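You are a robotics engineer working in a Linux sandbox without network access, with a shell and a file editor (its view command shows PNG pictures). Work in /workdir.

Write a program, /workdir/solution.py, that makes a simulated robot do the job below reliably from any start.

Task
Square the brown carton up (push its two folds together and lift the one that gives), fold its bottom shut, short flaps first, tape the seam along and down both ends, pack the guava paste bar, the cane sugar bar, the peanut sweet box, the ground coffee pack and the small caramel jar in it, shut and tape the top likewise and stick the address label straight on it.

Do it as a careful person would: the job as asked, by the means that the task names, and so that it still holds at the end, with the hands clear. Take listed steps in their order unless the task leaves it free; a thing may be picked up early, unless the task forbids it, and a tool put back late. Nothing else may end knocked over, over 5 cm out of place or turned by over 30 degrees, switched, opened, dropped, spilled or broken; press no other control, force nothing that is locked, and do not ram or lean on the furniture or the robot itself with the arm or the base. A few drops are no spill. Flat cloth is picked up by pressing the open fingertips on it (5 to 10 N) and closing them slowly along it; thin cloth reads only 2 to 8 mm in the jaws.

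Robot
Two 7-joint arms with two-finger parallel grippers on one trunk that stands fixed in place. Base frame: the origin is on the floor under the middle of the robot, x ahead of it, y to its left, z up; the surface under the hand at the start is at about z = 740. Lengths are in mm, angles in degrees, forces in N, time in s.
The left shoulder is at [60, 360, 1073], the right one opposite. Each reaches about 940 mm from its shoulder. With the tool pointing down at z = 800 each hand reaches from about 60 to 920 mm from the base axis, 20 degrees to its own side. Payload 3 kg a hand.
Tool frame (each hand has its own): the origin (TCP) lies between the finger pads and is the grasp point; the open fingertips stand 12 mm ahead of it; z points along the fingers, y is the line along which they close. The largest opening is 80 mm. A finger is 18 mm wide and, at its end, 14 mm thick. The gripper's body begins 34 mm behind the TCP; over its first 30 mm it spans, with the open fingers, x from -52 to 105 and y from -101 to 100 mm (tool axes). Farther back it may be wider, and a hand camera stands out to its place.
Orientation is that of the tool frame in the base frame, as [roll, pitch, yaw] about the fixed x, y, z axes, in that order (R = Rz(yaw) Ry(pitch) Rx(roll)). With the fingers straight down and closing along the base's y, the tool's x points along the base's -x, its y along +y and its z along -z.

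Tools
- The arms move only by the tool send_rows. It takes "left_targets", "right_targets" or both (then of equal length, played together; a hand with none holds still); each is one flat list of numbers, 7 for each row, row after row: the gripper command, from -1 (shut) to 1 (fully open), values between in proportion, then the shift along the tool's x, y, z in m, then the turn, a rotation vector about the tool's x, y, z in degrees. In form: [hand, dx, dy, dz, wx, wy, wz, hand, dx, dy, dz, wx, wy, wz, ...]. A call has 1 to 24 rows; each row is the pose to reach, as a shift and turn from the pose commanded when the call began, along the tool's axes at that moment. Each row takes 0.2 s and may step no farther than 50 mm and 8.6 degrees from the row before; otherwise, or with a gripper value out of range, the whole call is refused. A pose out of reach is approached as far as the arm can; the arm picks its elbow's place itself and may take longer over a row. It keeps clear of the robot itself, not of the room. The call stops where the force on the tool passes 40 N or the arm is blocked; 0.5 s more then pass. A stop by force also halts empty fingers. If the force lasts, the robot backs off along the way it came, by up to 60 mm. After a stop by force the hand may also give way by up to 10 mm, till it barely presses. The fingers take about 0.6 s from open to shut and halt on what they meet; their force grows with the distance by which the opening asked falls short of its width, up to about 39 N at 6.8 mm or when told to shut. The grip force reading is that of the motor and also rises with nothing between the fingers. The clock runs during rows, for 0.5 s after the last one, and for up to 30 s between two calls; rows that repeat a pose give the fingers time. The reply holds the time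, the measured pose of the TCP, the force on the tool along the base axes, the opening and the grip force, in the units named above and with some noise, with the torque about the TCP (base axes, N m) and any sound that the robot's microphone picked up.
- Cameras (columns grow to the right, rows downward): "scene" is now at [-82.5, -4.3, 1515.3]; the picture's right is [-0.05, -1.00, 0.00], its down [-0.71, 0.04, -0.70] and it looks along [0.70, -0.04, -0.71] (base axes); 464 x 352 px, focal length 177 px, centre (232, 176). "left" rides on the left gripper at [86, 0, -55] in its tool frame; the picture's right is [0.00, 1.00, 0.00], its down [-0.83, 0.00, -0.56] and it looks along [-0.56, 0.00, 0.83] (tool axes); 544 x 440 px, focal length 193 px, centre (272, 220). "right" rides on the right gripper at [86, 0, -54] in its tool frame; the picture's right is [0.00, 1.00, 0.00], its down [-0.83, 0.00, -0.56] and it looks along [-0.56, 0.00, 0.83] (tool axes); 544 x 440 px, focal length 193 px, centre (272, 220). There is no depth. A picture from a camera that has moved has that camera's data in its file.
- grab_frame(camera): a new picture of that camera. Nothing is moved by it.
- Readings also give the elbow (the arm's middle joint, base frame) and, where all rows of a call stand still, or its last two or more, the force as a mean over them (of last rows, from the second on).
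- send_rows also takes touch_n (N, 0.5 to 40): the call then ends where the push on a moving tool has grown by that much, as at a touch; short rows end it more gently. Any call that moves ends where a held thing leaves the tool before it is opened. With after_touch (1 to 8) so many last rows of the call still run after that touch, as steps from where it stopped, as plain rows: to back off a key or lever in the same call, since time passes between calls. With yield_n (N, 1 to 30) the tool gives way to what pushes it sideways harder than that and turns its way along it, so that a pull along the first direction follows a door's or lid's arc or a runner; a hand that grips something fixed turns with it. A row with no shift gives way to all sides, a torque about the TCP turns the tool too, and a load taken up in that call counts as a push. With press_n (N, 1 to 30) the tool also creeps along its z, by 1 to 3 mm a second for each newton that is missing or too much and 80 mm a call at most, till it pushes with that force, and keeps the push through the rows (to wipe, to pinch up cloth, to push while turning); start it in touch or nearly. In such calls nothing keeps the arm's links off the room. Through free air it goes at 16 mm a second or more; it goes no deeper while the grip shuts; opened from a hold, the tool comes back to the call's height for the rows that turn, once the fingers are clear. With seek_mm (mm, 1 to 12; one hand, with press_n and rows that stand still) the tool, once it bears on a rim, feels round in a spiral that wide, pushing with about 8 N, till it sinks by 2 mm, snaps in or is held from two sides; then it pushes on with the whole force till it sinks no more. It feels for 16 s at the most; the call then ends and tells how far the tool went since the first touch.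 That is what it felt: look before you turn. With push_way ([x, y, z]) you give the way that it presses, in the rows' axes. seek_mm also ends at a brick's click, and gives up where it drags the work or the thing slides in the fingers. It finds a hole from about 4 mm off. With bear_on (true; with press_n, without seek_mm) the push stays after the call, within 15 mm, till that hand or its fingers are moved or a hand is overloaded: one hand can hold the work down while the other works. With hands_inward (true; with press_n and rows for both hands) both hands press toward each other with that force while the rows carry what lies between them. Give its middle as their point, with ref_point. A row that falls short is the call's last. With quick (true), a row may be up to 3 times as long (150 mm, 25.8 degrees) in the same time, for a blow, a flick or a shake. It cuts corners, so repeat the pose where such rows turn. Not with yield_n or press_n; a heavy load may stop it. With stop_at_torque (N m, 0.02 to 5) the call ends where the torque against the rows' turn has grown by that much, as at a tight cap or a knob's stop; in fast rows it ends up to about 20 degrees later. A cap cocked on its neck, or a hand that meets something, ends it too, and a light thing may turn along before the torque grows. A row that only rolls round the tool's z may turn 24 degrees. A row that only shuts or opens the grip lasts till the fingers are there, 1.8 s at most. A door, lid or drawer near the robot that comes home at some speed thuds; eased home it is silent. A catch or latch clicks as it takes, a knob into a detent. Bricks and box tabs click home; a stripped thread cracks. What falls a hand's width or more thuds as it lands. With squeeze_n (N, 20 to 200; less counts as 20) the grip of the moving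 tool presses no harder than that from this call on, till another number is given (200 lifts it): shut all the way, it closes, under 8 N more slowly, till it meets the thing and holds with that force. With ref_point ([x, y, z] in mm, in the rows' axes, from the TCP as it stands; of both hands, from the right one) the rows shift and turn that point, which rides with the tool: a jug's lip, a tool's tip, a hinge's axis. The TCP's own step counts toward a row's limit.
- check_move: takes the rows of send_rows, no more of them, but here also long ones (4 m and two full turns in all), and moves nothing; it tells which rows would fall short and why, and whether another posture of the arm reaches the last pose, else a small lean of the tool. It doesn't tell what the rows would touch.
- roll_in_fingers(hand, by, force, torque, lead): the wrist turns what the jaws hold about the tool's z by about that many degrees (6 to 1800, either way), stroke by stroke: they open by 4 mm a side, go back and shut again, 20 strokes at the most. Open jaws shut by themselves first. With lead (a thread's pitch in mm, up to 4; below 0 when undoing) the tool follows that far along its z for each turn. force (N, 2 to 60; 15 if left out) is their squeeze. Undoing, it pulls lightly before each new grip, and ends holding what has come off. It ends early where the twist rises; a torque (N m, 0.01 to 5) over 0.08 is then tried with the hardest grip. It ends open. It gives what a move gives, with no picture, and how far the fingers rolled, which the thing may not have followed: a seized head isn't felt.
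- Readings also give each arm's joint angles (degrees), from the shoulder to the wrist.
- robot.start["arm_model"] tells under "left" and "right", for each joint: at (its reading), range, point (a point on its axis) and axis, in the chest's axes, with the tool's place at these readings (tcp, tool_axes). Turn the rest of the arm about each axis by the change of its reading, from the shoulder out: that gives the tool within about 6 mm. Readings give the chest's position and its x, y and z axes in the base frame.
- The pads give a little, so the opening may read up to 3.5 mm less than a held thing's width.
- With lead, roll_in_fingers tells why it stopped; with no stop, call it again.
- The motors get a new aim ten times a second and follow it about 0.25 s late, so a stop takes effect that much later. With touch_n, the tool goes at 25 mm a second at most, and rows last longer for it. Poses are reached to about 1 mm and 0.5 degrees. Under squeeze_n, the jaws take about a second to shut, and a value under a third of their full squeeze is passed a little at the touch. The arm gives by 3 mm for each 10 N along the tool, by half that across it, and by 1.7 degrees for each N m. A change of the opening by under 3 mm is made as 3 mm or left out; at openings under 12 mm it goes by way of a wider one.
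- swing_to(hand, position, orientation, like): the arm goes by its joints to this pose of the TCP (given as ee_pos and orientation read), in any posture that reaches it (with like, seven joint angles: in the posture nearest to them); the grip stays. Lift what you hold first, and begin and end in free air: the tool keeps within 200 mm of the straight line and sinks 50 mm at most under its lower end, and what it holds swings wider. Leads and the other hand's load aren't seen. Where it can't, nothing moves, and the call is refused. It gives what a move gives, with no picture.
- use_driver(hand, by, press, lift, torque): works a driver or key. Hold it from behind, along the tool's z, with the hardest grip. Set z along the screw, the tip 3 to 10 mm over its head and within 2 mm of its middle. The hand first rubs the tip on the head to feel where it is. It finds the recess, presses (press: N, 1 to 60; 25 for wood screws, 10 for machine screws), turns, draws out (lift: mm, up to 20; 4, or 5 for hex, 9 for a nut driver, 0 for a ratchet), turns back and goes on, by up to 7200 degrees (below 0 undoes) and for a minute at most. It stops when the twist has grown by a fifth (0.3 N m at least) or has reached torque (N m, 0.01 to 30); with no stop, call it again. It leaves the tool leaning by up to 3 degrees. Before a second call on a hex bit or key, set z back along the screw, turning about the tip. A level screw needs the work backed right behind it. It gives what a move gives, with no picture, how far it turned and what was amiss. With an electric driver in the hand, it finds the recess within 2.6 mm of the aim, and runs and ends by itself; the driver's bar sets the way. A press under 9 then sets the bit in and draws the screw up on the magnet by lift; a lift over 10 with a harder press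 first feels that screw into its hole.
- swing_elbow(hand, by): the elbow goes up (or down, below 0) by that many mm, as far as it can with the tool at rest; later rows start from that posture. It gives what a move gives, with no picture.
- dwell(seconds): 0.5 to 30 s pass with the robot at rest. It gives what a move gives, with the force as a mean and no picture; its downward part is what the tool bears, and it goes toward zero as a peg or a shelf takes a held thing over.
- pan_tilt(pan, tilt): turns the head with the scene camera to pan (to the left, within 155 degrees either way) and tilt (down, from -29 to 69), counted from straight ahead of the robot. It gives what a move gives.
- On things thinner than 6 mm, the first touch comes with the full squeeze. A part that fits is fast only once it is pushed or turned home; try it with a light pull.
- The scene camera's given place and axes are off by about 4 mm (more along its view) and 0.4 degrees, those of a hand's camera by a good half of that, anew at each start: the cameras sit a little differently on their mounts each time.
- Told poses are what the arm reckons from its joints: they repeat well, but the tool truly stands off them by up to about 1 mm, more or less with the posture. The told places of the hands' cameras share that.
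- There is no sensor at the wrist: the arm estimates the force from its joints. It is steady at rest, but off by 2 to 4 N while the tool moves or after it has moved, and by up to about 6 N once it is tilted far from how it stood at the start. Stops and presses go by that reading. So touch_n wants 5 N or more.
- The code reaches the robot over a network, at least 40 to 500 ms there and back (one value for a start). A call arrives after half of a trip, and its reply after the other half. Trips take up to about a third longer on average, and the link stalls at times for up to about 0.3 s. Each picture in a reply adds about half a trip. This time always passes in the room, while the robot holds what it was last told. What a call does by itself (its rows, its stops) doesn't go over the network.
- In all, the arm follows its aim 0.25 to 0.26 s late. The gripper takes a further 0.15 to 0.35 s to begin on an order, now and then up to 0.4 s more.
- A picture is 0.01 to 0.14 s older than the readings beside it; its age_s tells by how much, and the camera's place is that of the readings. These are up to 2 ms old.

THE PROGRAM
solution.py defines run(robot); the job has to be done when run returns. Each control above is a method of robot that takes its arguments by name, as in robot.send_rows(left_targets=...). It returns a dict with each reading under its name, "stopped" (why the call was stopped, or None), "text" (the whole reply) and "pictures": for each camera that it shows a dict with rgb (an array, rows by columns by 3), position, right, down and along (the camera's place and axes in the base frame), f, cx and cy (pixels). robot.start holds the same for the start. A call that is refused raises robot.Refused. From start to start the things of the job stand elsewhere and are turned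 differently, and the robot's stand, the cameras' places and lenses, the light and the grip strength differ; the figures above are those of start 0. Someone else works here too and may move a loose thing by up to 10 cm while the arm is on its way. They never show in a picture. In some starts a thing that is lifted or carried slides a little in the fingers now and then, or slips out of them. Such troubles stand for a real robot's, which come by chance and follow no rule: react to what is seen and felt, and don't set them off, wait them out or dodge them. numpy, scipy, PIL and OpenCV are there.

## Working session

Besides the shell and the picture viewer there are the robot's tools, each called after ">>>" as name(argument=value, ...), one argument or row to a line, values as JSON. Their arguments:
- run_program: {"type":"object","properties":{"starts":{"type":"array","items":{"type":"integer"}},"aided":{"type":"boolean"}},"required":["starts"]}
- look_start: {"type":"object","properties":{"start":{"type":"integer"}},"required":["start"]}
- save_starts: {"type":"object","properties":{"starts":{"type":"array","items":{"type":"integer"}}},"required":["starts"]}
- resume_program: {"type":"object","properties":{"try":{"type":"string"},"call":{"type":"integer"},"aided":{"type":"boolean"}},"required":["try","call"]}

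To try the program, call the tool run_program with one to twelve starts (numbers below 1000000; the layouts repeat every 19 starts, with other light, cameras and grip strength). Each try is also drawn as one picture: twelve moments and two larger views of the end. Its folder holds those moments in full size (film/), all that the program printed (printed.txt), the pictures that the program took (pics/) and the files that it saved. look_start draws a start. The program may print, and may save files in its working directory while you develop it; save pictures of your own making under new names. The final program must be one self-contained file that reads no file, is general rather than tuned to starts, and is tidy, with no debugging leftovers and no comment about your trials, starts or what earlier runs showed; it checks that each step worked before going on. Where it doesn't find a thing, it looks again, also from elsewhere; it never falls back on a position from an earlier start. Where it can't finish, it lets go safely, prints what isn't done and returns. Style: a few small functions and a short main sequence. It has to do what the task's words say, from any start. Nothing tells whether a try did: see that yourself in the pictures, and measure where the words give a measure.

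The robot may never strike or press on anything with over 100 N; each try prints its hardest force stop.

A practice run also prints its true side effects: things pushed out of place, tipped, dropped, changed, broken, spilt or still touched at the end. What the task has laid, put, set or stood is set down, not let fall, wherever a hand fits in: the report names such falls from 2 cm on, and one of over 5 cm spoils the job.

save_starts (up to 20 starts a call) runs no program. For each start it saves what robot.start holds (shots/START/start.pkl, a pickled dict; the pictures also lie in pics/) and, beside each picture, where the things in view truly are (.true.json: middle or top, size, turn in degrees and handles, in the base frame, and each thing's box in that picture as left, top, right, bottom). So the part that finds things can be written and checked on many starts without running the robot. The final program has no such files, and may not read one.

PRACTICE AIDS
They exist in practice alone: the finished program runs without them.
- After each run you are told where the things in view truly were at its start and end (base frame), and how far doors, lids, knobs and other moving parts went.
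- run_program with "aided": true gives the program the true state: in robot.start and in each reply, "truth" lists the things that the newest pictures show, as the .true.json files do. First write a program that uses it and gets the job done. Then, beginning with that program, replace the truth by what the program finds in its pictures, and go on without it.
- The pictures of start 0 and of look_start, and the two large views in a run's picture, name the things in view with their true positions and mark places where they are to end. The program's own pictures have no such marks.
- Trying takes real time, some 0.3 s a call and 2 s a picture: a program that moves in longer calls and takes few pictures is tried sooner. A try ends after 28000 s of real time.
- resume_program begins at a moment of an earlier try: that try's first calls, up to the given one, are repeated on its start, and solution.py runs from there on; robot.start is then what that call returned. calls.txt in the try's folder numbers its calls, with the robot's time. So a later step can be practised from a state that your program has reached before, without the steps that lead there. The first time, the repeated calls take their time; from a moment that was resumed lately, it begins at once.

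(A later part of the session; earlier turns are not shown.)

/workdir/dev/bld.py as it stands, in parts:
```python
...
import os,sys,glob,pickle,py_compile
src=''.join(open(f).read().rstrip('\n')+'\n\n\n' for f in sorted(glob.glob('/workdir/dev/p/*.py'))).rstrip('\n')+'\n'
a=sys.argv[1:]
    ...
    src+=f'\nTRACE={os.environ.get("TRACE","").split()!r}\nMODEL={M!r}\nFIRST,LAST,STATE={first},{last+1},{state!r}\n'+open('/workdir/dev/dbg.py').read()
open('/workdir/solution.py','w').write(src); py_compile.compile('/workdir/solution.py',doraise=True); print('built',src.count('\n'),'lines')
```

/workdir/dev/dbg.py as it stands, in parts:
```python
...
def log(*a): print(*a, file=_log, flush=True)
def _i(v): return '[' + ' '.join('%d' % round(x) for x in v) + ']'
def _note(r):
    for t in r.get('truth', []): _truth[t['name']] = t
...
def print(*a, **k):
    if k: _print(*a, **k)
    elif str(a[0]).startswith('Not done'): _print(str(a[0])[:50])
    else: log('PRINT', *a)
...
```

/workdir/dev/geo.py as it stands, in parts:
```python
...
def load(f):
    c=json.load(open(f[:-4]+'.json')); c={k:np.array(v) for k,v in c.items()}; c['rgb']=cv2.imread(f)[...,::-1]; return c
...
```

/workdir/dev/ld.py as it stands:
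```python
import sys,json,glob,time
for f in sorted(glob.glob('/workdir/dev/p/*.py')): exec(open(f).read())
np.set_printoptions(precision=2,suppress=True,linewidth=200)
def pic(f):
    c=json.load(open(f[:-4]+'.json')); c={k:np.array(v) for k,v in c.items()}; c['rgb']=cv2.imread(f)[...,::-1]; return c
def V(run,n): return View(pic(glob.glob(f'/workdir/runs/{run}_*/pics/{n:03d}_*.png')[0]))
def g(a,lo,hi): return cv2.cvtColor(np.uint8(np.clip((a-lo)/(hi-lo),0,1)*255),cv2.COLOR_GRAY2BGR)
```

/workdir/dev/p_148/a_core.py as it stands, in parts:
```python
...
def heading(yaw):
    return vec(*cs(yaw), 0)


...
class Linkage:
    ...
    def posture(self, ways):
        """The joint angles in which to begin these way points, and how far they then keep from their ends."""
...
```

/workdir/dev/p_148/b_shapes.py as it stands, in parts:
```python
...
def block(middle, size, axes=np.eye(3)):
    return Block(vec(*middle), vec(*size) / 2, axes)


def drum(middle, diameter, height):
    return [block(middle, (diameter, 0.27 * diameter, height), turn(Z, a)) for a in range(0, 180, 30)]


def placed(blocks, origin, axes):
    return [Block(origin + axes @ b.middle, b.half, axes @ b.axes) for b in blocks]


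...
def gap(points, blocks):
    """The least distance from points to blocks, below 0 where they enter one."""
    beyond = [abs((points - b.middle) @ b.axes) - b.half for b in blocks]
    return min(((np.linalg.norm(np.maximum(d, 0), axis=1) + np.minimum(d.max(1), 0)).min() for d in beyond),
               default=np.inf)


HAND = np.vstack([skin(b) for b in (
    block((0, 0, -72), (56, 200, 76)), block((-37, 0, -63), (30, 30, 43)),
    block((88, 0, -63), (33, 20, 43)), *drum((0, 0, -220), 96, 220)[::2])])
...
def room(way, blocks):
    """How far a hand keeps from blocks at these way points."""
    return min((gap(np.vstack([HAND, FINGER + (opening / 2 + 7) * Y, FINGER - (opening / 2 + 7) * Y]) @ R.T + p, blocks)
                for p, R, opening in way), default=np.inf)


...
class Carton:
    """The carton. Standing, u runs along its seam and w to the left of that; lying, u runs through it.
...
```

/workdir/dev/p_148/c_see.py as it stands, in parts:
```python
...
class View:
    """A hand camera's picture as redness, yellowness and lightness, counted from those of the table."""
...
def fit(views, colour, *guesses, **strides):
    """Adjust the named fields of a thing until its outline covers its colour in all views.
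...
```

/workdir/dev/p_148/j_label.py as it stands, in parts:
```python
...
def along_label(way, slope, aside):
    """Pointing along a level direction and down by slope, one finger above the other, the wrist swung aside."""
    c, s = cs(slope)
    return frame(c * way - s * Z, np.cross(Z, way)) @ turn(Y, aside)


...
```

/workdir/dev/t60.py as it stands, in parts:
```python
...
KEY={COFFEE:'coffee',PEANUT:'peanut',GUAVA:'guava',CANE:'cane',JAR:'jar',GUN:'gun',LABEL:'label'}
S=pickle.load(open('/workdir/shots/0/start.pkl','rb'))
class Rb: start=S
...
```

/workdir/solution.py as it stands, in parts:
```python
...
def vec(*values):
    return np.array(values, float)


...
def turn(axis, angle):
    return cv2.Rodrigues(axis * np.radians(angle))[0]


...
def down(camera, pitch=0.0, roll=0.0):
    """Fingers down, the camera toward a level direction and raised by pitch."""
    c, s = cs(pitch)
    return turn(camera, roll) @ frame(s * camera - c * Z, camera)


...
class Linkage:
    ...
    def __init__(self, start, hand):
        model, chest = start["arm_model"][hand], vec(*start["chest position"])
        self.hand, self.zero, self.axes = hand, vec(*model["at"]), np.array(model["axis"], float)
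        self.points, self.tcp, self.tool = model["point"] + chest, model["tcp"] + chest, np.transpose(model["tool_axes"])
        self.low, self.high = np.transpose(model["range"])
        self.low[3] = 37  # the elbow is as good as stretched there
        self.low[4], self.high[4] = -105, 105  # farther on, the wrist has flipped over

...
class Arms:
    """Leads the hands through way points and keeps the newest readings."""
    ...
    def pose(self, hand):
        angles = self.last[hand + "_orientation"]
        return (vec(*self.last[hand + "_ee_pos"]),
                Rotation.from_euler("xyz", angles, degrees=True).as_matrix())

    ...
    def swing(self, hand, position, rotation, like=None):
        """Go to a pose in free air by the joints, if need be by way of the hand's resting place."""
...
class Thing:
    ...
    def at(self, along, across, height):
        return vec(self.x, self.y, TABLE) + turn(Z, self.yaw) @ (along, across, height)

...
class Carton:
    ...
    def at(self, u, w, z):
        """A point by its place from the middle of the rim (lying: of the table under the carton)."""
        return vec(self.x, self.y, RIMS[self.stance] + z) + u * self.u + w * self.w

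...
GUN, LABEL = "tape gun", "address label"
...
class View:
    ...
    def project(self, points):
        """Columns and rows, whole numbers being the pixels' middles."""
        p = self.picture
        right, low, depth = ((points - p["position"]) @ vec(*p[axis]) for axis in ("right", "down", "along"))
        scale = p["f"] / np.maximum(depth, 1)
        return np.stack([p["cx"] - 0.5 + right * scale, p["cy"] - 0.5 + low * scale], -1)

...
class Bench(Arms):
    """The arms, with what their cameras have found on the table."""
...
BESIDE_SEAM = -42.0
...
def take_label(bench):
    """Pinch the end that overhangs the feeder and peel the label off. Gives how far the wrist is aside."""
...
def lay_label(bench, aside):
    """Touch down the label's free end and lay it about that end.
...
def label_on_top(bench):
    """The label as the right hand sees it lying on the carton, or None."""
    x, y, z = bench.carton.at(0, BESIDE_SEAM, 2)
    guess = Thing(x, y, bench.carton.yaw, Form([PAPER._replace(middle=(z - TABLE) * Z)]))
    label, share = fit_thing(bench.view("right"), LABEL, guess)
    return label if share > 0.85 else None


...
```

View /workdir/runs/149_start165/film.png

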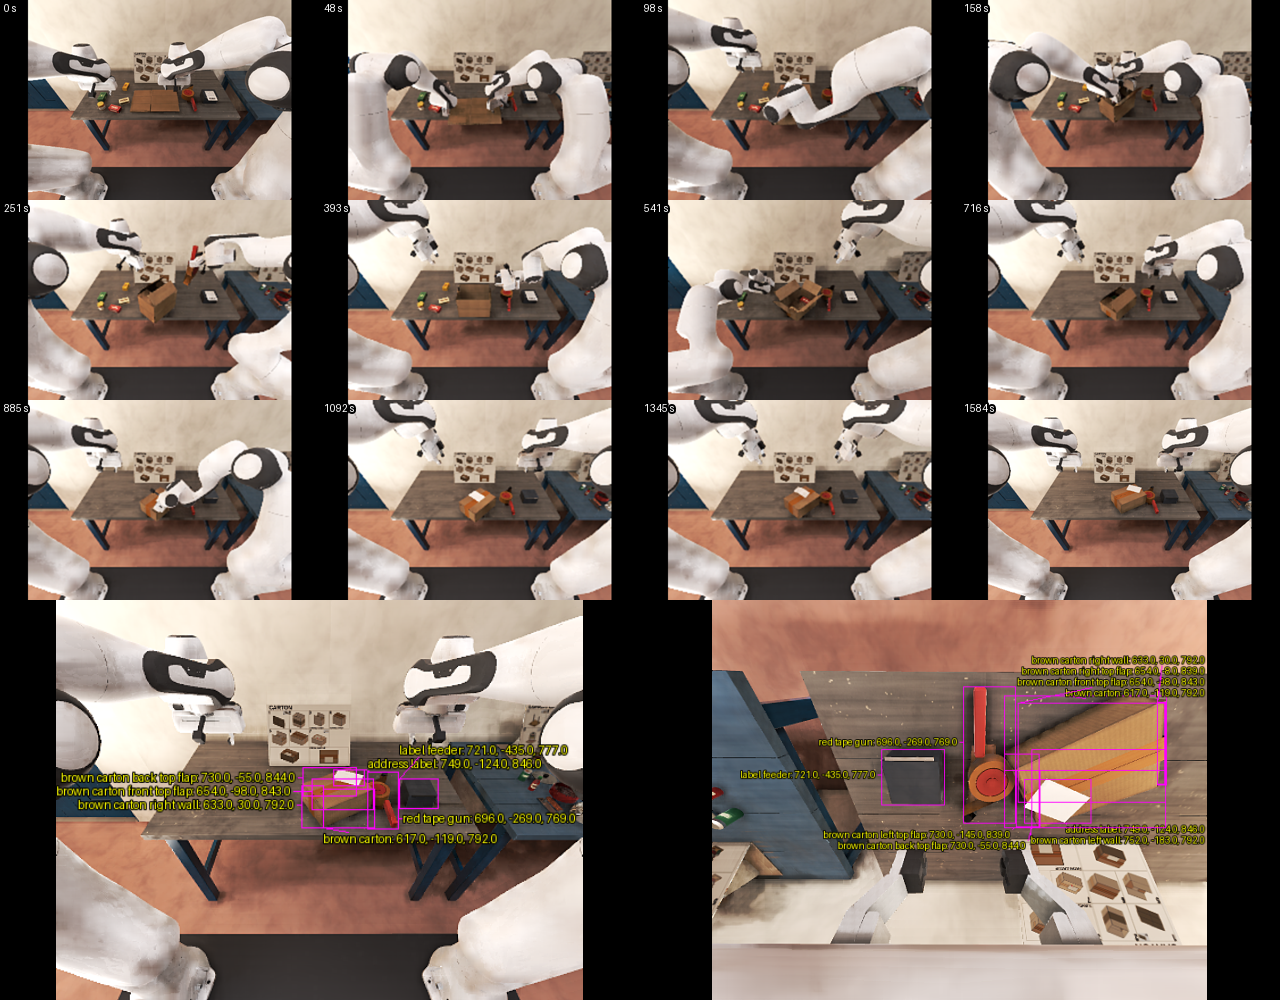

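View /workdir/runs/149_start163/film.png

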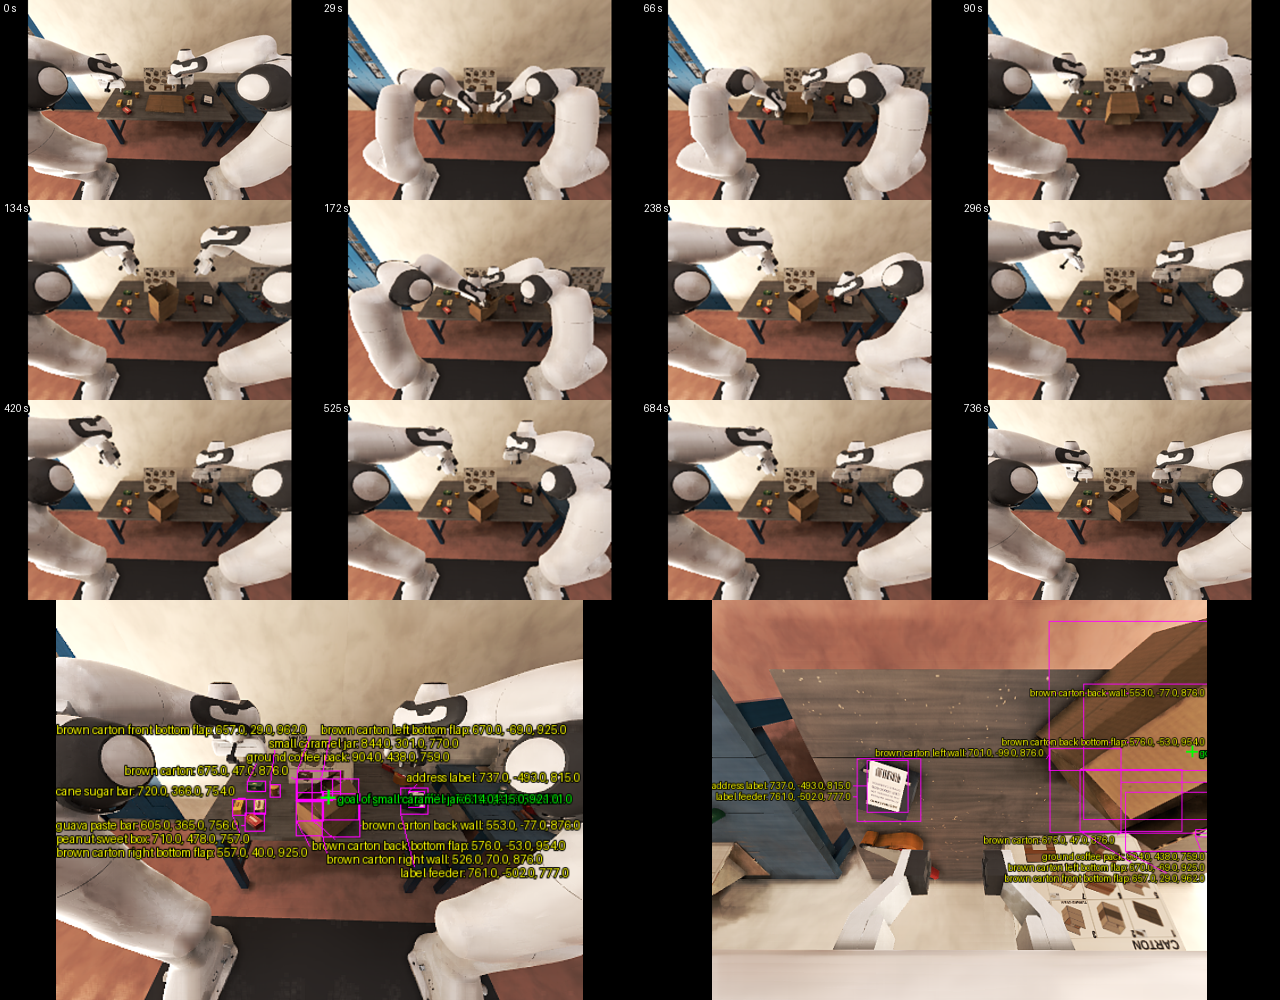

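```bash
cd /workdir/runs; ls 149_start165 | head; sed -n 150,200p 149_start163/calls.txt | cut -c1-220; cat /workdir/dev/dbg.py
```

```text
calls.txt
film
film.png
pics
printed.txt
solution.py
150 348.9 s send_rows
151 350.1 s send_rows
152 351.5 s swing_to
153 353.3 s send_rows
154 355.5 s send_rows
155 356.7 s send_rows
156 358.9 s send_rows
157 362.2 s swing_to
158 365.3 s swing_to
159 368.5 s swing_to
160 368.7 s grab_frame
161 369.2 s grab_frame
162 373.7 s swing_to
163 374.0 s grab_frame
164 377.9 s swing_to
165 378.2 s grab_frame
166 382.9 s swing_to
167 383.2 s grab_frame
168 400.4 s send_rows
169 402.8 s send_rows
170 404.0 s swing_to
171 406.1 s send_rows
172 408.3 s send_rows
173 409.9 s send_rows
174 411.1 s send_rows
175 412.4 s swing_to
176 414.2 s send_rows
177 416.4 s send_rows
178 417.8 s send_rows
179 420.0 s send_rows
180 423.3 s swing_to
181 426.4 s swing_to
182 429.7 s swing_to
183 430.0 s grab_frame
184 430.5 s grab_frame
185 435.3 s swing_to
186 435.5 s grab_frame
187 439.4 s swing_to
188 439.7 s grab_frame
189 444.1 s swing_to
190 444.4 s grab_frame
191 462.2 s send_rows
192 464.6 s send_rows
193 465.9 s swing_to
194 467.9 s send_rows
195 470.1 s send_rows
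196 471.8 s send_rows
197 473.2 s send_rows
198 474.5 s swing_to
199 476.3 s send_rows
200 478.5 s send_rows


# ================================================================ dev only
import time, traceback, pickle, json
np.set_printoptions(precision=0, suppress=True, linewidth=200)
_log = open('log.txt', 'w'); _truth = {}; _n = [0]
def log(*a): print(*a, file=_log, flush=True)
def _i(v): return '[' + ' '.join('%d' % round(x) for x in v) + ']'
def _note(r):
    for t in r.get('truth', []): _truth[t['name']] = t
def _angles():
    o = []
    for n, t in sorted(_truth.items()):
        if 'now' in t and 'back wall' not in n and 'right wall' not in n and abs(t['now']) > .6: o.append(''.join(w[0] for w in n.split()[2:]) + '=%d' % round(t['now']))
    return ' '.join(o)
_call = Arms.call
def call(self, tool, hands, **a):
    who = [f.name for f in traceback.extract_stack()[:-1] if f.name not in ('go','_run_code','_run_module_as_main','run_path','_run_module_code','call','play','move','shift','<genexpr>','run','<module>','wrapped','attempt')][-2:]
    try: return _call(self, tool, hands, **a)
    finally:
        l = self.last; _note(l)
        extra = [x[:170] for x in l['text'].split('\n') if any(w in x for w in ('stopped in', 'out of reach', 'leant', 'heard'))]
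        log(f"  {_n[0]} t{l['t']:.0f} {'>'.join(who)}", *[f"{h[0]}{_i(l[h+'_ee_pos'])} F{_i(l[h+'_force'])} w{l[h+'_width']:.1f}" + (f" q{_i(l[h+'_joint angles'])}" if tool != 'send_rows' else '') for h in hands or ['right']], *extra)
        if TRACE and any(w in TRACE for w in who):
            _note(self.robot.grab_frame(camera='scene')); t=_truth.get('brown carton inside'); w=_truth.get('brown carton back wall'); c=self.carton; loc=lambda p: _i(turn(Z,-c.yaw)@(vec(*p)-c.at(0,0,0))); log('      TR', loc(t['top']), loc(w['centre']), t['yaw'], 'tilt', t.get('tilt'), _angles())
Arms.call = call
_views = []
def view(self, hand):
    r = self.robot.grab_frame(camera=hand); _note(r); v = View(r['pictures'][hand]); v.n = _n[0]; v.hand = hand; return v
Bench.view = view
_fit = fit
def fit(views, colour, thing, *more, **strides):
    t0 = time.time(); out, share = _fit(views, colour, thing, *more, **strides); ims = []
    for v in views:
        im = np.ascontiguousarray(v.picture['rgb'][..., ::-1]).copy()
        m = outline(im.shape[:2], [v.project(corners(b)) for b in out.blocks()])
        cv2.drawContours(im, cv2.findContours(m, cv2.RETR_LIST, cv2.CHAIN_APPROX_NONE)[0], -1, (0, 255, 0), 1); ims.append(im[:330])
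    if colour == 'card': pickle.dump(([{k: x for k, x in v.picture.items()} for v in views], thing.__dict__, out.__dict__, {k: t for k, t in _truth.items() if 'carton' in k}), open(f'fit{views[0].n:03d}.pkl', 'wb'))
    if colour == "card": cv2.imwrite(f'fit{views[0].n:03d}_{colour[:5]}.jpg', np.hstack(ims))
    if colour == "card" and "near" not in strides and out.stance != "lying": return out, share
    if colour == 'card':
        msg = f"{out.stance} {out.x:.0f} {out.y:.0f} {out.yaw:.1f} c{out.corner:.0f} flaps {_i((out.near, out.far, out.left, out.right))}"
        t = _truth.get('brown carton inside'); w = _truth.get('brown carton back wall')
        if t: msg += f" | true in {_i(t['top'])} yaw {t['yaw']} bw {_i(w['centre']) if w else ''} {_angles()}"
    else:
        msg = f"{out.x:.0f} {out.y:.0f} {out.yaw:.0f}"
        t = next((t for n, t in _truth.items() if colour in n and 'goal' not in n), None)
        if t:
            c = t['handles'][0] if colour == GUN else t['centre']; per = 360 if colour == GUN else 180
            dy = (out.yaw - t['yaw'] - 90 * (colour == LABEL) + per / 2) % per - per / 2
            msg += f" | err {out.x - c[0]:.1f} {out.y - c[1]:.1f} {dy * (colour != JAR):.1f} tilt {t['tilt']}"
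    log(f"FIT {views[0].n} {colour[:8]} {share:.2f} {msg}")
    return out, share
Bench.fit = None
_begun = set()
_plain = [(t, s) for t, s in STEPS]
def _wrap(i, title, step):
    def wrapped(bench):
        log(f"STEP {i} {title} n={_n[0]} t={bench.last['t']:.0f}")
        pickle.dump((_n[0], {k: (t.x, t.y, t.yaw) for k, t in bench.things.items()}, bench.carton and bench.carton.__dict__, bench.gun_place and (bench.gun_place.x, bench.gun_place.y, bench.gun_place.yaw)), open(f'state{i}.pkl' if i not in _begun else f'state{i}_{_n[0]}.pkl', 'wb')); _begun.add(i)
        try: return step(bench)
        except Exception as e:
            log('FAIL', i, title, type(e).__name__, str(e)[:200], '@', '>'.join(f.name for f in traceback.extract_tb(e.__traceback__)[1:]))
            for c in ('scene', 'left', 'right'): _note(bench.robot.grab_frame(camera=c))
            log('   ', _angles()); raise
    return wrapped
STEPS = [(t, _wrap(i, t, s)) for i, (t, s) in enumerate(_plain)][FIRST:LAST]
_init = Bench.__init__
def init(self, robot):
    class Counted:
        start, Refused = {**MODEL, **robot.start}, robot.Refused
        def __getattr__(_, name):
            def f(**a):
                _n[0] += 1; return getattr(robot, name)(**a)
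            return f
    _init(self, Counted())
    if STATE:
        _n[0], things, carton, gun = STATE
        self.things = {k: Thing(*v, FORMS[k][0]) for k, v in things.items()}
        self.carton = carton and Carton(**carton); self.gun_place = gun and Thing(*gun, FORMS[GUN][0])
Bench.__init__ = init
_run = run
def run(robot):
    try: _run(robot)
    except (Failed, robot.Refused) as e: print('ended:', str(e)[:100])
def _tell(cls, name):
    f = getattr(cls, name)
    def g(self, *a):
        v = f(self, *a); log(f'FELT {name} {v:.1f}'); return v
    setattr(cls, name, g)
_tell(Roller, 'feel_wall'); _tell(Roller, 'feel_top')
_taped = taped
def taped(*a):
    v = _taped(*a); log(f'FELT taped {v:.2f}'); return v
_print = print
def print(*a, **k):
    if k: _print(*a, **k)
    elif str(a[0]).startswith('Not done'): _print(str(a[0])[:50])
    else: log('PRINT', *a)
_approach = Bench.approach
def approach(self, hand, name, grasp, like=None):
    way = _approach(self, hand, name, grasp, like); log(f'FELT room {name[:6]} {room([way], self.around(name)):.0f}'); return way
Bench.approach = approach
```

```bash
cd /workdir/runs/149_start165; ls pics | grep png | tail -45 | tr '\n' ' '; echo; cd ../149_start163;  ls pics | grep png | sed -n 15,50p | tr '\n' ' '; cat /workdir/dev/gp.py; ls film
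```

```text
356_left.png 371_left.png 372_right.png 384_left.png 385_right.png 403_left.png 404_right.png 406_right.png 410_right.png 420_right.png 465_left.png 466_right.png 467_left.png 468_right.png 470_left.png 472_right.png 475_right.png 478_right.png 494_right.png 504_right.png 515_right.png 555_right.png 568_left.png 569_right.png 609_right.png 623_left.png 624_right.png 664_right.png 677_left.png 678_right.png 718_right.png 731_left.png 732_right.png 772_right.png 786_left.png 787_right.png 826_right.png 840_left.png 841_right.png 880_right.png 894_left.png 895_right.png 898_left.png 899_right.png 938_right.png 
063_right.png 082_left.png 083_right.png 093_left.png 094_right.png 108_left.png 110_right.png 130_left.png 131_right.png 134_right.png 138_right.png 149_right.png 171_left.png 172_right.png 174_right.png 177_right.png 179_right.png 199_left.png 200_right.png 203_right.png 205_right.png 207_right.png 227_left.png 228_right.png 230_right.png 232_right.png 235_right.png 254_left.png 255_right.png 258_right.png 260_right.png 262_right.png 282_left.png 283_right.png 285_right.png 287_right.png #!/usr/bin/env python3
"gp.py NNN_start:call ... -> /tmp/a.png montage of the pictures taken at these call numbers"
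import sys,glob,cv2,numpy as np
def find(a):
    r,n=a.split(':'); r=r.replace('_','_start'); calls=[l.split() for l in open(f'/workdir/runs/{r}/calls.txt') if l[0].isdigit()]
    k=[int(c[0]) for c in calls if c[-1]=='grab_frame']; fs=sorted(glob.glob(f'/workdir/runs/{r}/pics/*.png'),key=lambda f:int(f.split('/')[-1].split('_')[0]))
    fs=fs[len(fs)-len(k):] if len(fs)>=len(k) else [None]*(len(k)-len(fs))+fs
    return fs[k.index(max(c for c in k if c<=int(n)))]
if __name__=='__main__':
    ims=[cv2.resize(cv2.imread(find(a)),(544,440))[:340] for a in sys.argv[1:]]
    while len(ims)%3 and len(ims)>3: ims.append(ims[0]*0)
    cv2.imwrite('/tmp/a.png',np.vstack([np.hstack(ims[i:i+3]) for i in range(0,len(ims),3)]))
00_0s.png
01_29s.png
02_66s.png
03_90s.png
04_134s.png
05_172s.png
06_238s.png
07_296s.png
08_420s.png
09_525s.png
10_684s.png
11_736s.png
```

```bash
cd /workdir/dev; cat > mp.py <<'E'
#!/usr/bin/env python3
"mp.py RUN_start picnumbers... -> /tmp/a.png"
import sys,glob,cv2,numpy as np
d='/workdir/runs/'+sys.argv[1].replace('_','_start')
ims=[]
for n in sys.argv[2:]:
    f=[f for f in glob.glob(f'{d}/pics/{int(n):03d}_*.png')][0]; im=cv2.resize(cv2.imread(f),(544,440))[:350].copy(); cv2.putText(im,n,(4,18),0,.6,(255,255,0),2); ims.append(im)
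while len(ims)%3 and len(ims)>3: ims.append(ims[0]*0)
cv2.imwrite('/tmp/a.png',np.vstack([np.hstack(ims[i:i+3]) for i in range(0,len(ims),3)]))
E
chmod +x mp.py; ./mp.py 149_165 472 475 478 494 504 515 555 569 609
```

```text
(no output)
```

View /tmp/a.png

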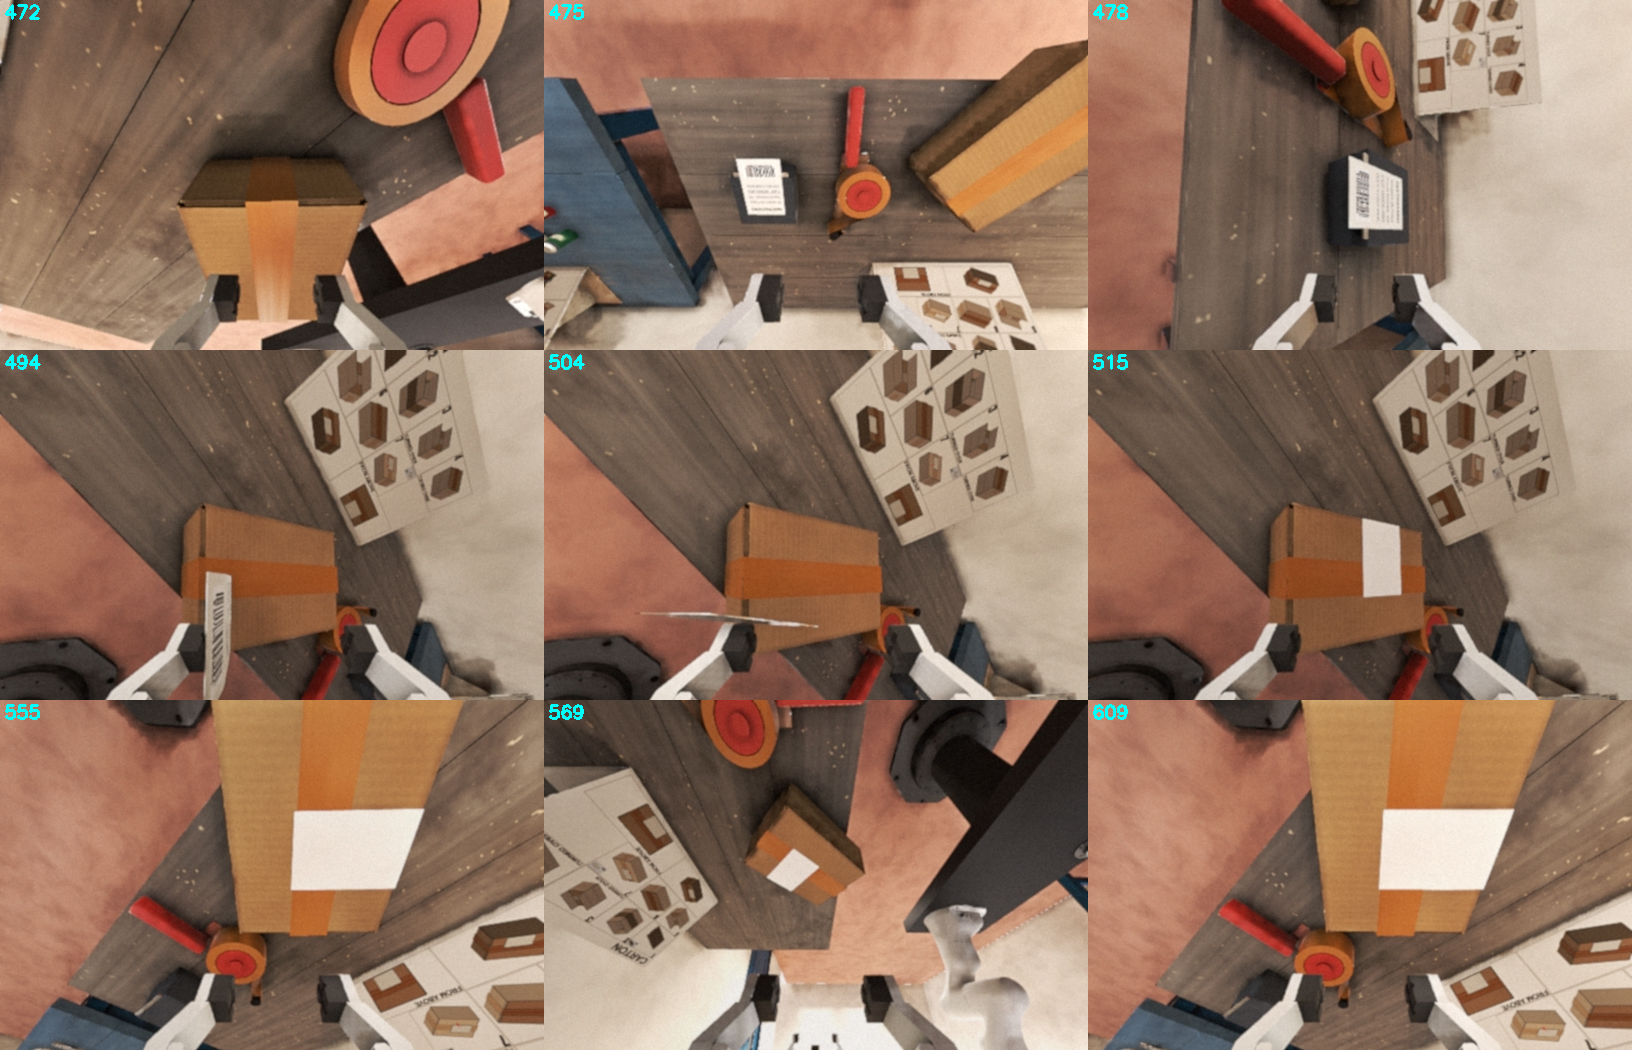

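```bash
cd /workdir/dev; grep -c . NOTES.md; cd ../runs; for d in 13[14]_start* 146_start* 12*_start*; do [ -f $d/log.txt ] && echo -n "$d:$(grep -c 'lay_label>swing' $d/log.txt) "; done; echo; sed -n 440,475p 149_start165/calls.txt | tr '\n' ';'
```

```text
97
131_start120:2 131_start121:2 131_start122:4 131_start123:2 131_start124:2 131_start125:2 131_start126:2 131_start127:0 131_start128:2 131_start129:2 131_start130:2 131_start131:2 134_start132:4 134_start133:2 134_start134:2 134_start135:2 134_start136:2 134_start137:0 134_start138:4 134_start139:2 134_start140:2 134_start141:2 134_start142:2 134_start143:0 146_start144:2 146_start145:2 146_start146:2 146_start147:2 146_start148:2 146_start149:2 146_start150:2 146_start151:2 146_start152:2 146_start153:2 146_start154:2 146_start155:2 120_start108:0 121_start114:0 121_start115:0 121_start116:2 121_start117:2 121_start118:2 121_start119:0 122_start117:0 123_start117:0 124_start117:0 125_start117:2 126_start117:2 127_start117:2 128_start117:2 129_start115:0 
440 896.7 s send_rows;441 899.8 s swing_to;442 903.1 s swing_to;443 905.6 s send_rows;444 910.0 s send_rows;445 913.6 s send_rows;446 919.0 s send_rows;447 919.8 s send_rows;448 922.5 s send_rows;449 922.6 s grab_frame;450 924.9 s send_rows;451 927.9 s swing_to;452 930.8 s swing_to;453 933.4 s send_rows;454 937.8 s send_rows;455 941.3 s send_rows;456 946.7 s send_rows;457 947.5 s send_rows;458 950.3 s send_rows;459 950.3 s grab_frame;460 955.6 s swing_to;461 957.2 s send_rows;462 959.1 s send_rows;463 959.9 s send_rows;464 960.9 s send_rows;465 962.9 s send_rows;466 963.6 s send_rows;467 964.6 s send_rows;468 966.6 s send_rows;469 967.3 s send_rows;470 968.3 s send_rows;471 970.3 s send_rows;472 971.1 s send_rows;473 972.1 s send_rows;474 974.0 s send_rows;475 974.8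 s send_rows;
```

```bash
cd /workdir/runs; sed -n 412,441p 149_start165/calls.txt | tr '\n' ';'; echo; for d in 149_start*; do echo -n "$d: "; ls $d/pics | grep png | tail -6 | tr '\n' ' '; echo; done; cd ../dev; cat > t61.py <<'E'
from ld import *
vs=[View(pic(f'/workdir/runs/149_start165/pics/{n}.png')) for n in ('465_left','466_right')]
g=Carton(626,0,-40,'upright',90,90,90,90,90); pose=dict(x=12,y=12,yaw=6,corner=8)
g=fit(vs,'card',g,**pose)[0]; print(fit(vs,'card',g,**pose,near=16,far=16,left=16,right=16))
E
python t61.py
```

```text
412 840.5 s grab_frame;413 841.1 s grab_frame;414 841.2 s grab_frame;415 844.5 s swing_to;416 844.6 s grab_frame;417 846.7 s swing_to;418 846.7 s grab_frame;419 849.1 s swing_to;420 852.6 s swing_to;421 852.7 s grab_frame;422 855.5 s swing_to;423 856.8 s send_rows;424 856.9 s grab_frame;425 858.6 s send_rows;426 860.2 s send_rows;427 862.0 s send_rows;428 863.2 s send_rows;429 866.6 s send_rows;430 867.7 s send_rows;431 871.5 s swing_to;432 874.7 s swing_to;433 877.3 s send_rows;434 881.7 s send_rows;435 885.3 s send_rows;436 890.6 s send_rows;437 891.4 s send_rows;438 894.2 s send_rows;439 894.2 s grab_frame;440 896.7 s send_rows;441 899.8 s swing_to;
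149_start156: 730_right.png 733_right.png 749_right.png 788_right.png 790_right.png 793_right.png 
149_start157: 518_right.png 521_right.png 524_right.png 540_right.png 580_right.png 582_right.png 
149_start158: 545_right.png 548_right.png 564_right.png 604_right.png 606_right.png 609_right.png 
149_start159: 503_right.png 506_right.png 522_right.png 562_right.png 564_right.png 567_right.png 
149_start160: 565_right.png 567_right.png 570_right.png 586_right.png 626_right.png 628_right.png 
149_start161: 491_right.png 494_right.png 510_right.png 550_right.png 552_right.png 555_right.png 
149_start162: 505_right.png 508_right.png 524_right.png 564_right.png 566_right.png 569_right.png 
149_start163: 316_right.png 335_left.png 336_right.png 339_right.png 341_right.png 343_right.png 
149_start164: 529_right.png 532_right.png 548_right.png 588_right.png 590_right.png 593_right.png 
149_start165: 880_right.png 894_left.png 895_right.png 898_left.png 899_right.png 938_right.png 
149_start166: 570_right.png 574_right.png 589_right.png 629_right.png 631_right.png 634_right.png 
149_start167: 477_right.png 480_right.png 484_right.png 499_right.png 539_right.png 541_right.png 
(Carton(x=628.25, y=3.375, yaw=-42.4375, stance='upright', corner=92.0, near=90, far=90, left=82.0, right=79.0), 0.9894100141487379)
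```

```bash
cd /workdir/dev; cat > lab.py <<'E'
#!/usr/bin/env python3
"lab.py call 'carton args' [notrace]: label step with a watching left camera"
import sys,glob,pickle,py_compile
src=''.join(open(f).read().rstrip('\n')+'\n\n\n' for f in sorted(glob.glob('/workdir/dev/p/*.py')))
S=pickle.load(open('/workdir/shots/0/start.pkl','rb')); M={k:S[k] for k in ('arm_model','chest position')}
x,y,yaw=eval(sys.argv[2])
state=(int(sys.argv[1]),{},dict(x=x,y=y,yaw=yaw,stance='upright',corner=90,near=90,far=90,left=90,right=90),None)
src+=f'\nTRACE=[]\nMODEL={M!r}\nFIRST,LAST,STATE=20,21,{state!r}\n'+open('/workdir/dev/dbg.py').read()
src+='''
_move=Arms.move; _shots=[]
def move(self,left=None,right=None,**o):
    if WATCH[0] and isinstance(right,list) and len(right)>8:
        for k in range(0,len(right),4): move(self,right=right[k:k+4],**o)
        return
    if WATCH[0] and isinstance(right,list) and len(right)==4 and len(right[0])==2:
        for k in range(0,4,2): move(self,right=right[k:k+2],**o)
        return
    r=_move(self,left,right,**o)
    if WATCH[0]:
        f=self.robot.grab_frame(camera='left'); _note(f); v=View(f['pictures']['left']); c=self.carton
        px=v.project(c.at(10,BESIDE_SEAM,45)).astype(int); im=v.picture['rgb'][...,::-1][max(px[1]-70,0):px[1]+60,px[0]-100:px[0]+100]
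        im=cv2.resize(im,(400,260),interpolation=cv2.INTER_CUBIC); cv2.putText(im,str(_n[0]),(4,18),0,.6,(255,255,0),2); _shots.append(im)
        t=_truth.get('address label'); log('   LABEL',_i(turn(Z,-c.yaw)@(vec(*t['centre'])-c.at(0,0,0))),t['yaw']+90-c.yaw,t['tilt'],'tcp',_i(turn(Z,-c.yaw)@(self.pose('right')[0]-c.at(0,0,0))))
        s=_shots+[_shots[0]*0]*(-len(_shots)%4); cv2.imwrite('watch.png',np.vstack([np.hstack(s[i:i+4]) for i in range(0,len(s),4)]))
    return r
Arms.move=move; WATCH=[False]
def run(robot):
    bench=Bench(robot); aside=take_label(bench); log('aside',aside); c=bench.carton
    bench.swing('left',c.at(10,90,45),down(c.w,-35))
    WATCH[0]=True
    lay_label(bench,aside); WATCH[0]=False
    log('on top',label_on_top(bench) is not None)
'''
open('/workdir/solution.py','w').write(src); py_compile.compile('/workdir/solution.py',doraise=True)
E
chmod +x lab.py; ./lab.py 418 628.25,3.375,-42.44
```

```text
(no output)
```

>>> resume_program(
  try="149_start165",
  call=418,
  aided=true,
)

```text
start 165: the program ran to its end; ended at 901 s after 35 calls; force stops 0; side effects: none; picture: runs/150_start165/film.png
truly, at the start (base frame, mm): guava paste bar middle [599.0, 365.0, 756.0], turned -108.0 degrees; brown carton inside top [665.0, 125.0, 828.0], turned -90.0 degrees; cane sugar bar middle [688.0, 309.0, 754.0], turned -69.0 degrees; peanut sweet box middle [890.0, 330.0, 757.0], turned -9.0 degrees; ground coffee pack middle [736.0, 512.0, 759.0], turned 178.0 degrees; small caramel jar middle [615.0, 477.0, 770.0], turned -46.0 degrees; address label middle [695.0, -435.0, 815.0], turned -90.0 degrees; brown carton back bottom flap middle [616.0, -45.0, 752.0], turned to 0.0 degrees (shut 90.0, open 0.0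); brown carton back wall middle [710.0, -45.0, 752.0], turned to 178.0 degrees (shut 90.0, open 0.0); brown carton front bottom flap middle [616.0, 125.0, 742.0], turned to 0.0 degrees (shut 90.0, open 0.0); red tape gun middle [724.0, -266.0, 769.0], turned 2.0 degrees; brown carton back top flap middle [804.0, -45.0, 752.0], turned to 0.0 degrees (shut 90.0, open 0.0); brown carton left bottom flap middle [620.0, 160.0, 749.0], turned to 0.0 degrees (shut 90.0, open 0.0); brown carton left wall middle [710.0, 160.0, 749.0], turned to 2.0 degrees (shut 90.0, open 0.0); brown carton front top flap middle [804.0, 125.0, 742.0], turned to 0.0 degrees (shut 90.0, open 0.0); brown carton left top flap middle [800.0, 160.0, 749.0], turned to 0.0 degrees (shut 90.0, open 0.0)
truly, at the end (base frame, mm): brown carton middle [571.0, -59.0, 792.0], turned 138.0 degrees; address label middle [599.0, -24.0, 845.0], turned -133.0 degrees; brown carton back top flap middle [657.0, 38.0, 843.0], turned to 90.2 degrees (shut 90.0, open 0.0); brown carton back wall middle [686.0, 71.0, 792.0], turned to 90.3 degrees (shut 90.0, open 0.0); brown carton right top flap middle [570.0, 58.0, 839.0], turned to 89.9 degrees (shut 90.0, open 0.0); brown carton front top flap middle [600.0, -27.0, 843.0], turned to 90.2 degrees (shut 90.0, open 0.0); brown carton back bottom flap middle [657.0, 38.0, 742.0], turned to 90.0 degrees (shut 90.0, open 0.0); brown carton left wall middle [719.0, -76.0, 792.0], turned to 89.7 degrees (shut 90.0, open 0.0); brown carton right wall middle [538.0, 87.0, 792.0], turned to 89.7 degrees (shut 90.0, open 0.0); red tape gun middle [685.0, -244.0, 769.0], turned 2.0 degrees; leaflet middle [1069.0, 50.0, 873.0], turned -90.0 degrees
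truly, parts that move: brown carton back bottom flap turns from 90 (shut) to 0 (open) degrees: 0 at the start, -90.4 to 90.3 on the way, 90 at the end; brown carton back wall turns from 90 (shut) to 0 (open) degrees: 178 at the start, 45 to 178 on the way, 90.3 at the end; brown carton front bottom flap turns from 90 (shut) to 0 (open) degrees: 0 at the start, -108.8 to 90.3 on the way, 90 at the end; brown carton back top flap turns from 90 (shut) to 0 (open) degrees: 0 at the start, -108.3 to 90.3 on the way, 90.2 at the end; brown carton left bottom flap turns from 90 (shut) to 0 (open) degrees: 0 at the start, 0 to 126.2 on the way, 89.7 at the end; brown carton left wall turns from 90 (shut) to 0 (open) degrees: 2 at the start, 2 to 135 on the way, 89.7 at the end; brown carton front top flap turns from 90 (shut) to 0 (open) degrees: 0 at the start, -91.9 to 90.3 on the way, 90.2 at the end; brown carton left top flap turns from 90 (shut) to 0 (open) degrees: 0 at the start, -98.8 to 125 on the way, 89.9 at the end
```

```bash
cd /workdir/runs/150_start165; cut -c1-170 log.txt
```

```text
  419 t848 park>swing l[620 331 1100] F[0 0 -1] w80.0 q[14 1 -12 113 1 66 2]
  420 t852 lookouts>swing r[620 -330 1100] F[2 -3 -1] w40.0 q[7 1 -4 113 0 66 3]
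FIT 421 address  1.00 694 -433 0 | err -1.0 2.2 0.0 tilt 0
  422 t855 approach>swing r[567 -514 981] F[0 0 -1] w40.0 q[-26 5 -5 135 79 60 -16]
  423 t856 approach>approach r[567 -513 891] F[0 -1 -2] w29.8
FIT 424 address  1.00 698 -436 -0 | err 3.0 -0.8 -0.2 tilt 0
FELT room addres 253
  425 t858 take_label r[612 -435 827] F[-1 -1 -2] w29.8
  426 t859 take_label r[649 -436 826] F[-3 -1 -1] w30.1
  427 t861 take_label r[649 -435 836] F[2 0 1] w0.3
  428 t862 take_label r[648 -435 853] F[0 1 -4] w0.3
  429 t866 take_label r[612 -436 966] F[1 -1 -2] w0.3
  430 t867 take_label r[612 -436 1066] F[0 0 -4] w0.3
aside 38.545185588380924
  431 t870 swing l[696 63 888] F[-2 1 -2] w80.0 q[-1 52 27 73 11 73 -118]
  432 t874 lay_label>swing r[640 -300 1080] F[1 -1 -1] w0.3 q[-9 6 15 110 -2 64 -83]
  433 t877 lay_label>swing r[603 -30 1043] F[1 0 -2] w0.3 q[-3 9 32 124 -92 16 -129]
  434 t880 lay_label r[603 -31 952] F[0 1 -2] w0.3
   LABEL [29 -41 63] -0.5600000000000023 63 tcp [4 -42 109]
  436 t883 lay_label r[585 -14 922] F[0 -1 -2] w0.3
   LABEL [16 -40 43] -0.5600000000000023 46 tcp [-21 -42 79]
  438 t885 lay_label r[571 -1 886] F[0 0 -3] w0.3
   LABEL [6 -40 24] -0.5600000000000023 21 tcp [-39 -42 43]
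  440 t887 lay_label r[579 -8 886] F[1 0 -2] w26.2
   LABEL [7 -40 21] -0.5600000000000023 8 tcp [-29 -42 43]
  442 t888 lay_label r[583 -12 886] F[2 0 -3] w42.2
   LABEL [3 -40 21] -0.5600000000000023 23 tcp [-23 -42 42]
  444 t890 lay_label r[588 -15 886] F[1 0 -3] w58.2
   LABEL [1 -40 20] -0.5600000000000023 21 tcp [-17 -41 43]
  446 t891 lay_label r[591 -19 886] F[1 1 -3] w70.4
   LABEL [1 -40 18] -0.5600000000000023 19 tcp [-13 -42 43]
  448 t897 lay_label r[550 18 896] F[1 0 -3] w70.4
  449 t898 lay_label r[549 20 897] F[1 0 -2] w70.4
   LABEL [-3 -40 2] -0.5600000000000023 1 tcp [-70 -42 54]
  451 t900 lay_label r[509 56 990] F[1 -1 -3] w70.4
   LABEL [-3 -40 2] -0.5600000000000023 1 tcp [-124 -42 148]
FIT 453 address  0.99 601 -26 -43 | err 2.4 -2.4 -0.0 tilt 1
on top True
```

View /workdir/runs/150_start165/watch.png

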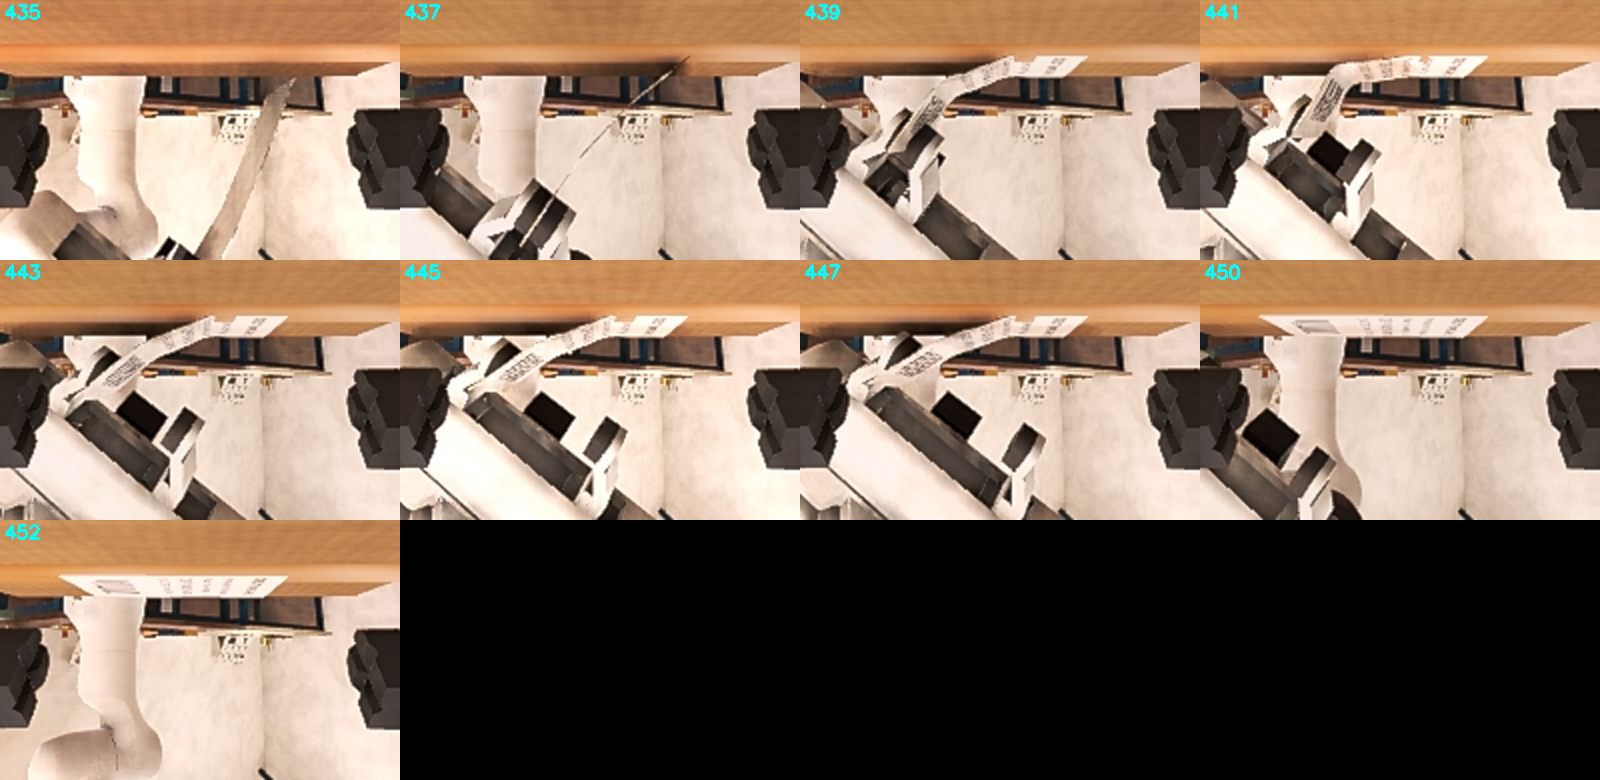

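```bash
cd /workdir/dev; cat > t62.py <<'E'
from ld import *
import pickle
S=pickle.load(open('/workdir/shots/0/start.pkl','rb'))
class Rb: start=S
B=Bench(Rb()); L=B.linkage['left']
HB=[block((0, 0, -72), (56, 200, 76)), block((-37, 0, -63), (30, 30, 43)),block((88, 0, -63), (33, 20, 43)), *drum((0, 0, -220), 96, 220)[::2]]
def hb(p,R,o): return placed(HB+[block((0,s*(o/2+7),-11),(18,14,46)) for s in (1,-1)],p,R)
c=Carton(626,-10,-43,'upright',90,90,90,90,90); top=[block(c.at(0,0,-50),(248,177,102),turn(Z,c.yaw))]
res=[]
for hd,pitch,roll in product(range(0,360,15),(-20,-10,0,15,30,45),(-30,-15,0,15,30)):
    R=down(heading(c.yaw+hd),pitch,roll); p=c.at(42,-42,8)-12*R[:,2]
    hand=HAND@R.T+p
    a=gap(hand,top)
    if a<5: continue
    b=min(room([(p,R,0)],hb(c.at(-39,-42,43),along_label(c.u,55,aside),20)) for aside in (16,48))
    if b<22: continue
    q,m=L.posture([(p+100*Z,R),(p,R)])
    res.append((round(b),round(a),round(m),hd,pitch,roll,(turn(Z,-c.yaw)@R[:,2]).round(2),q.round()))
for r in sorted(res,key=lambda r:-min(r[0],3*r[2]))[:25]: print(r)
E
time python t62.py
```

```text
real	0m3.249s
user	0m2.797s
sys	0m0.136s
```

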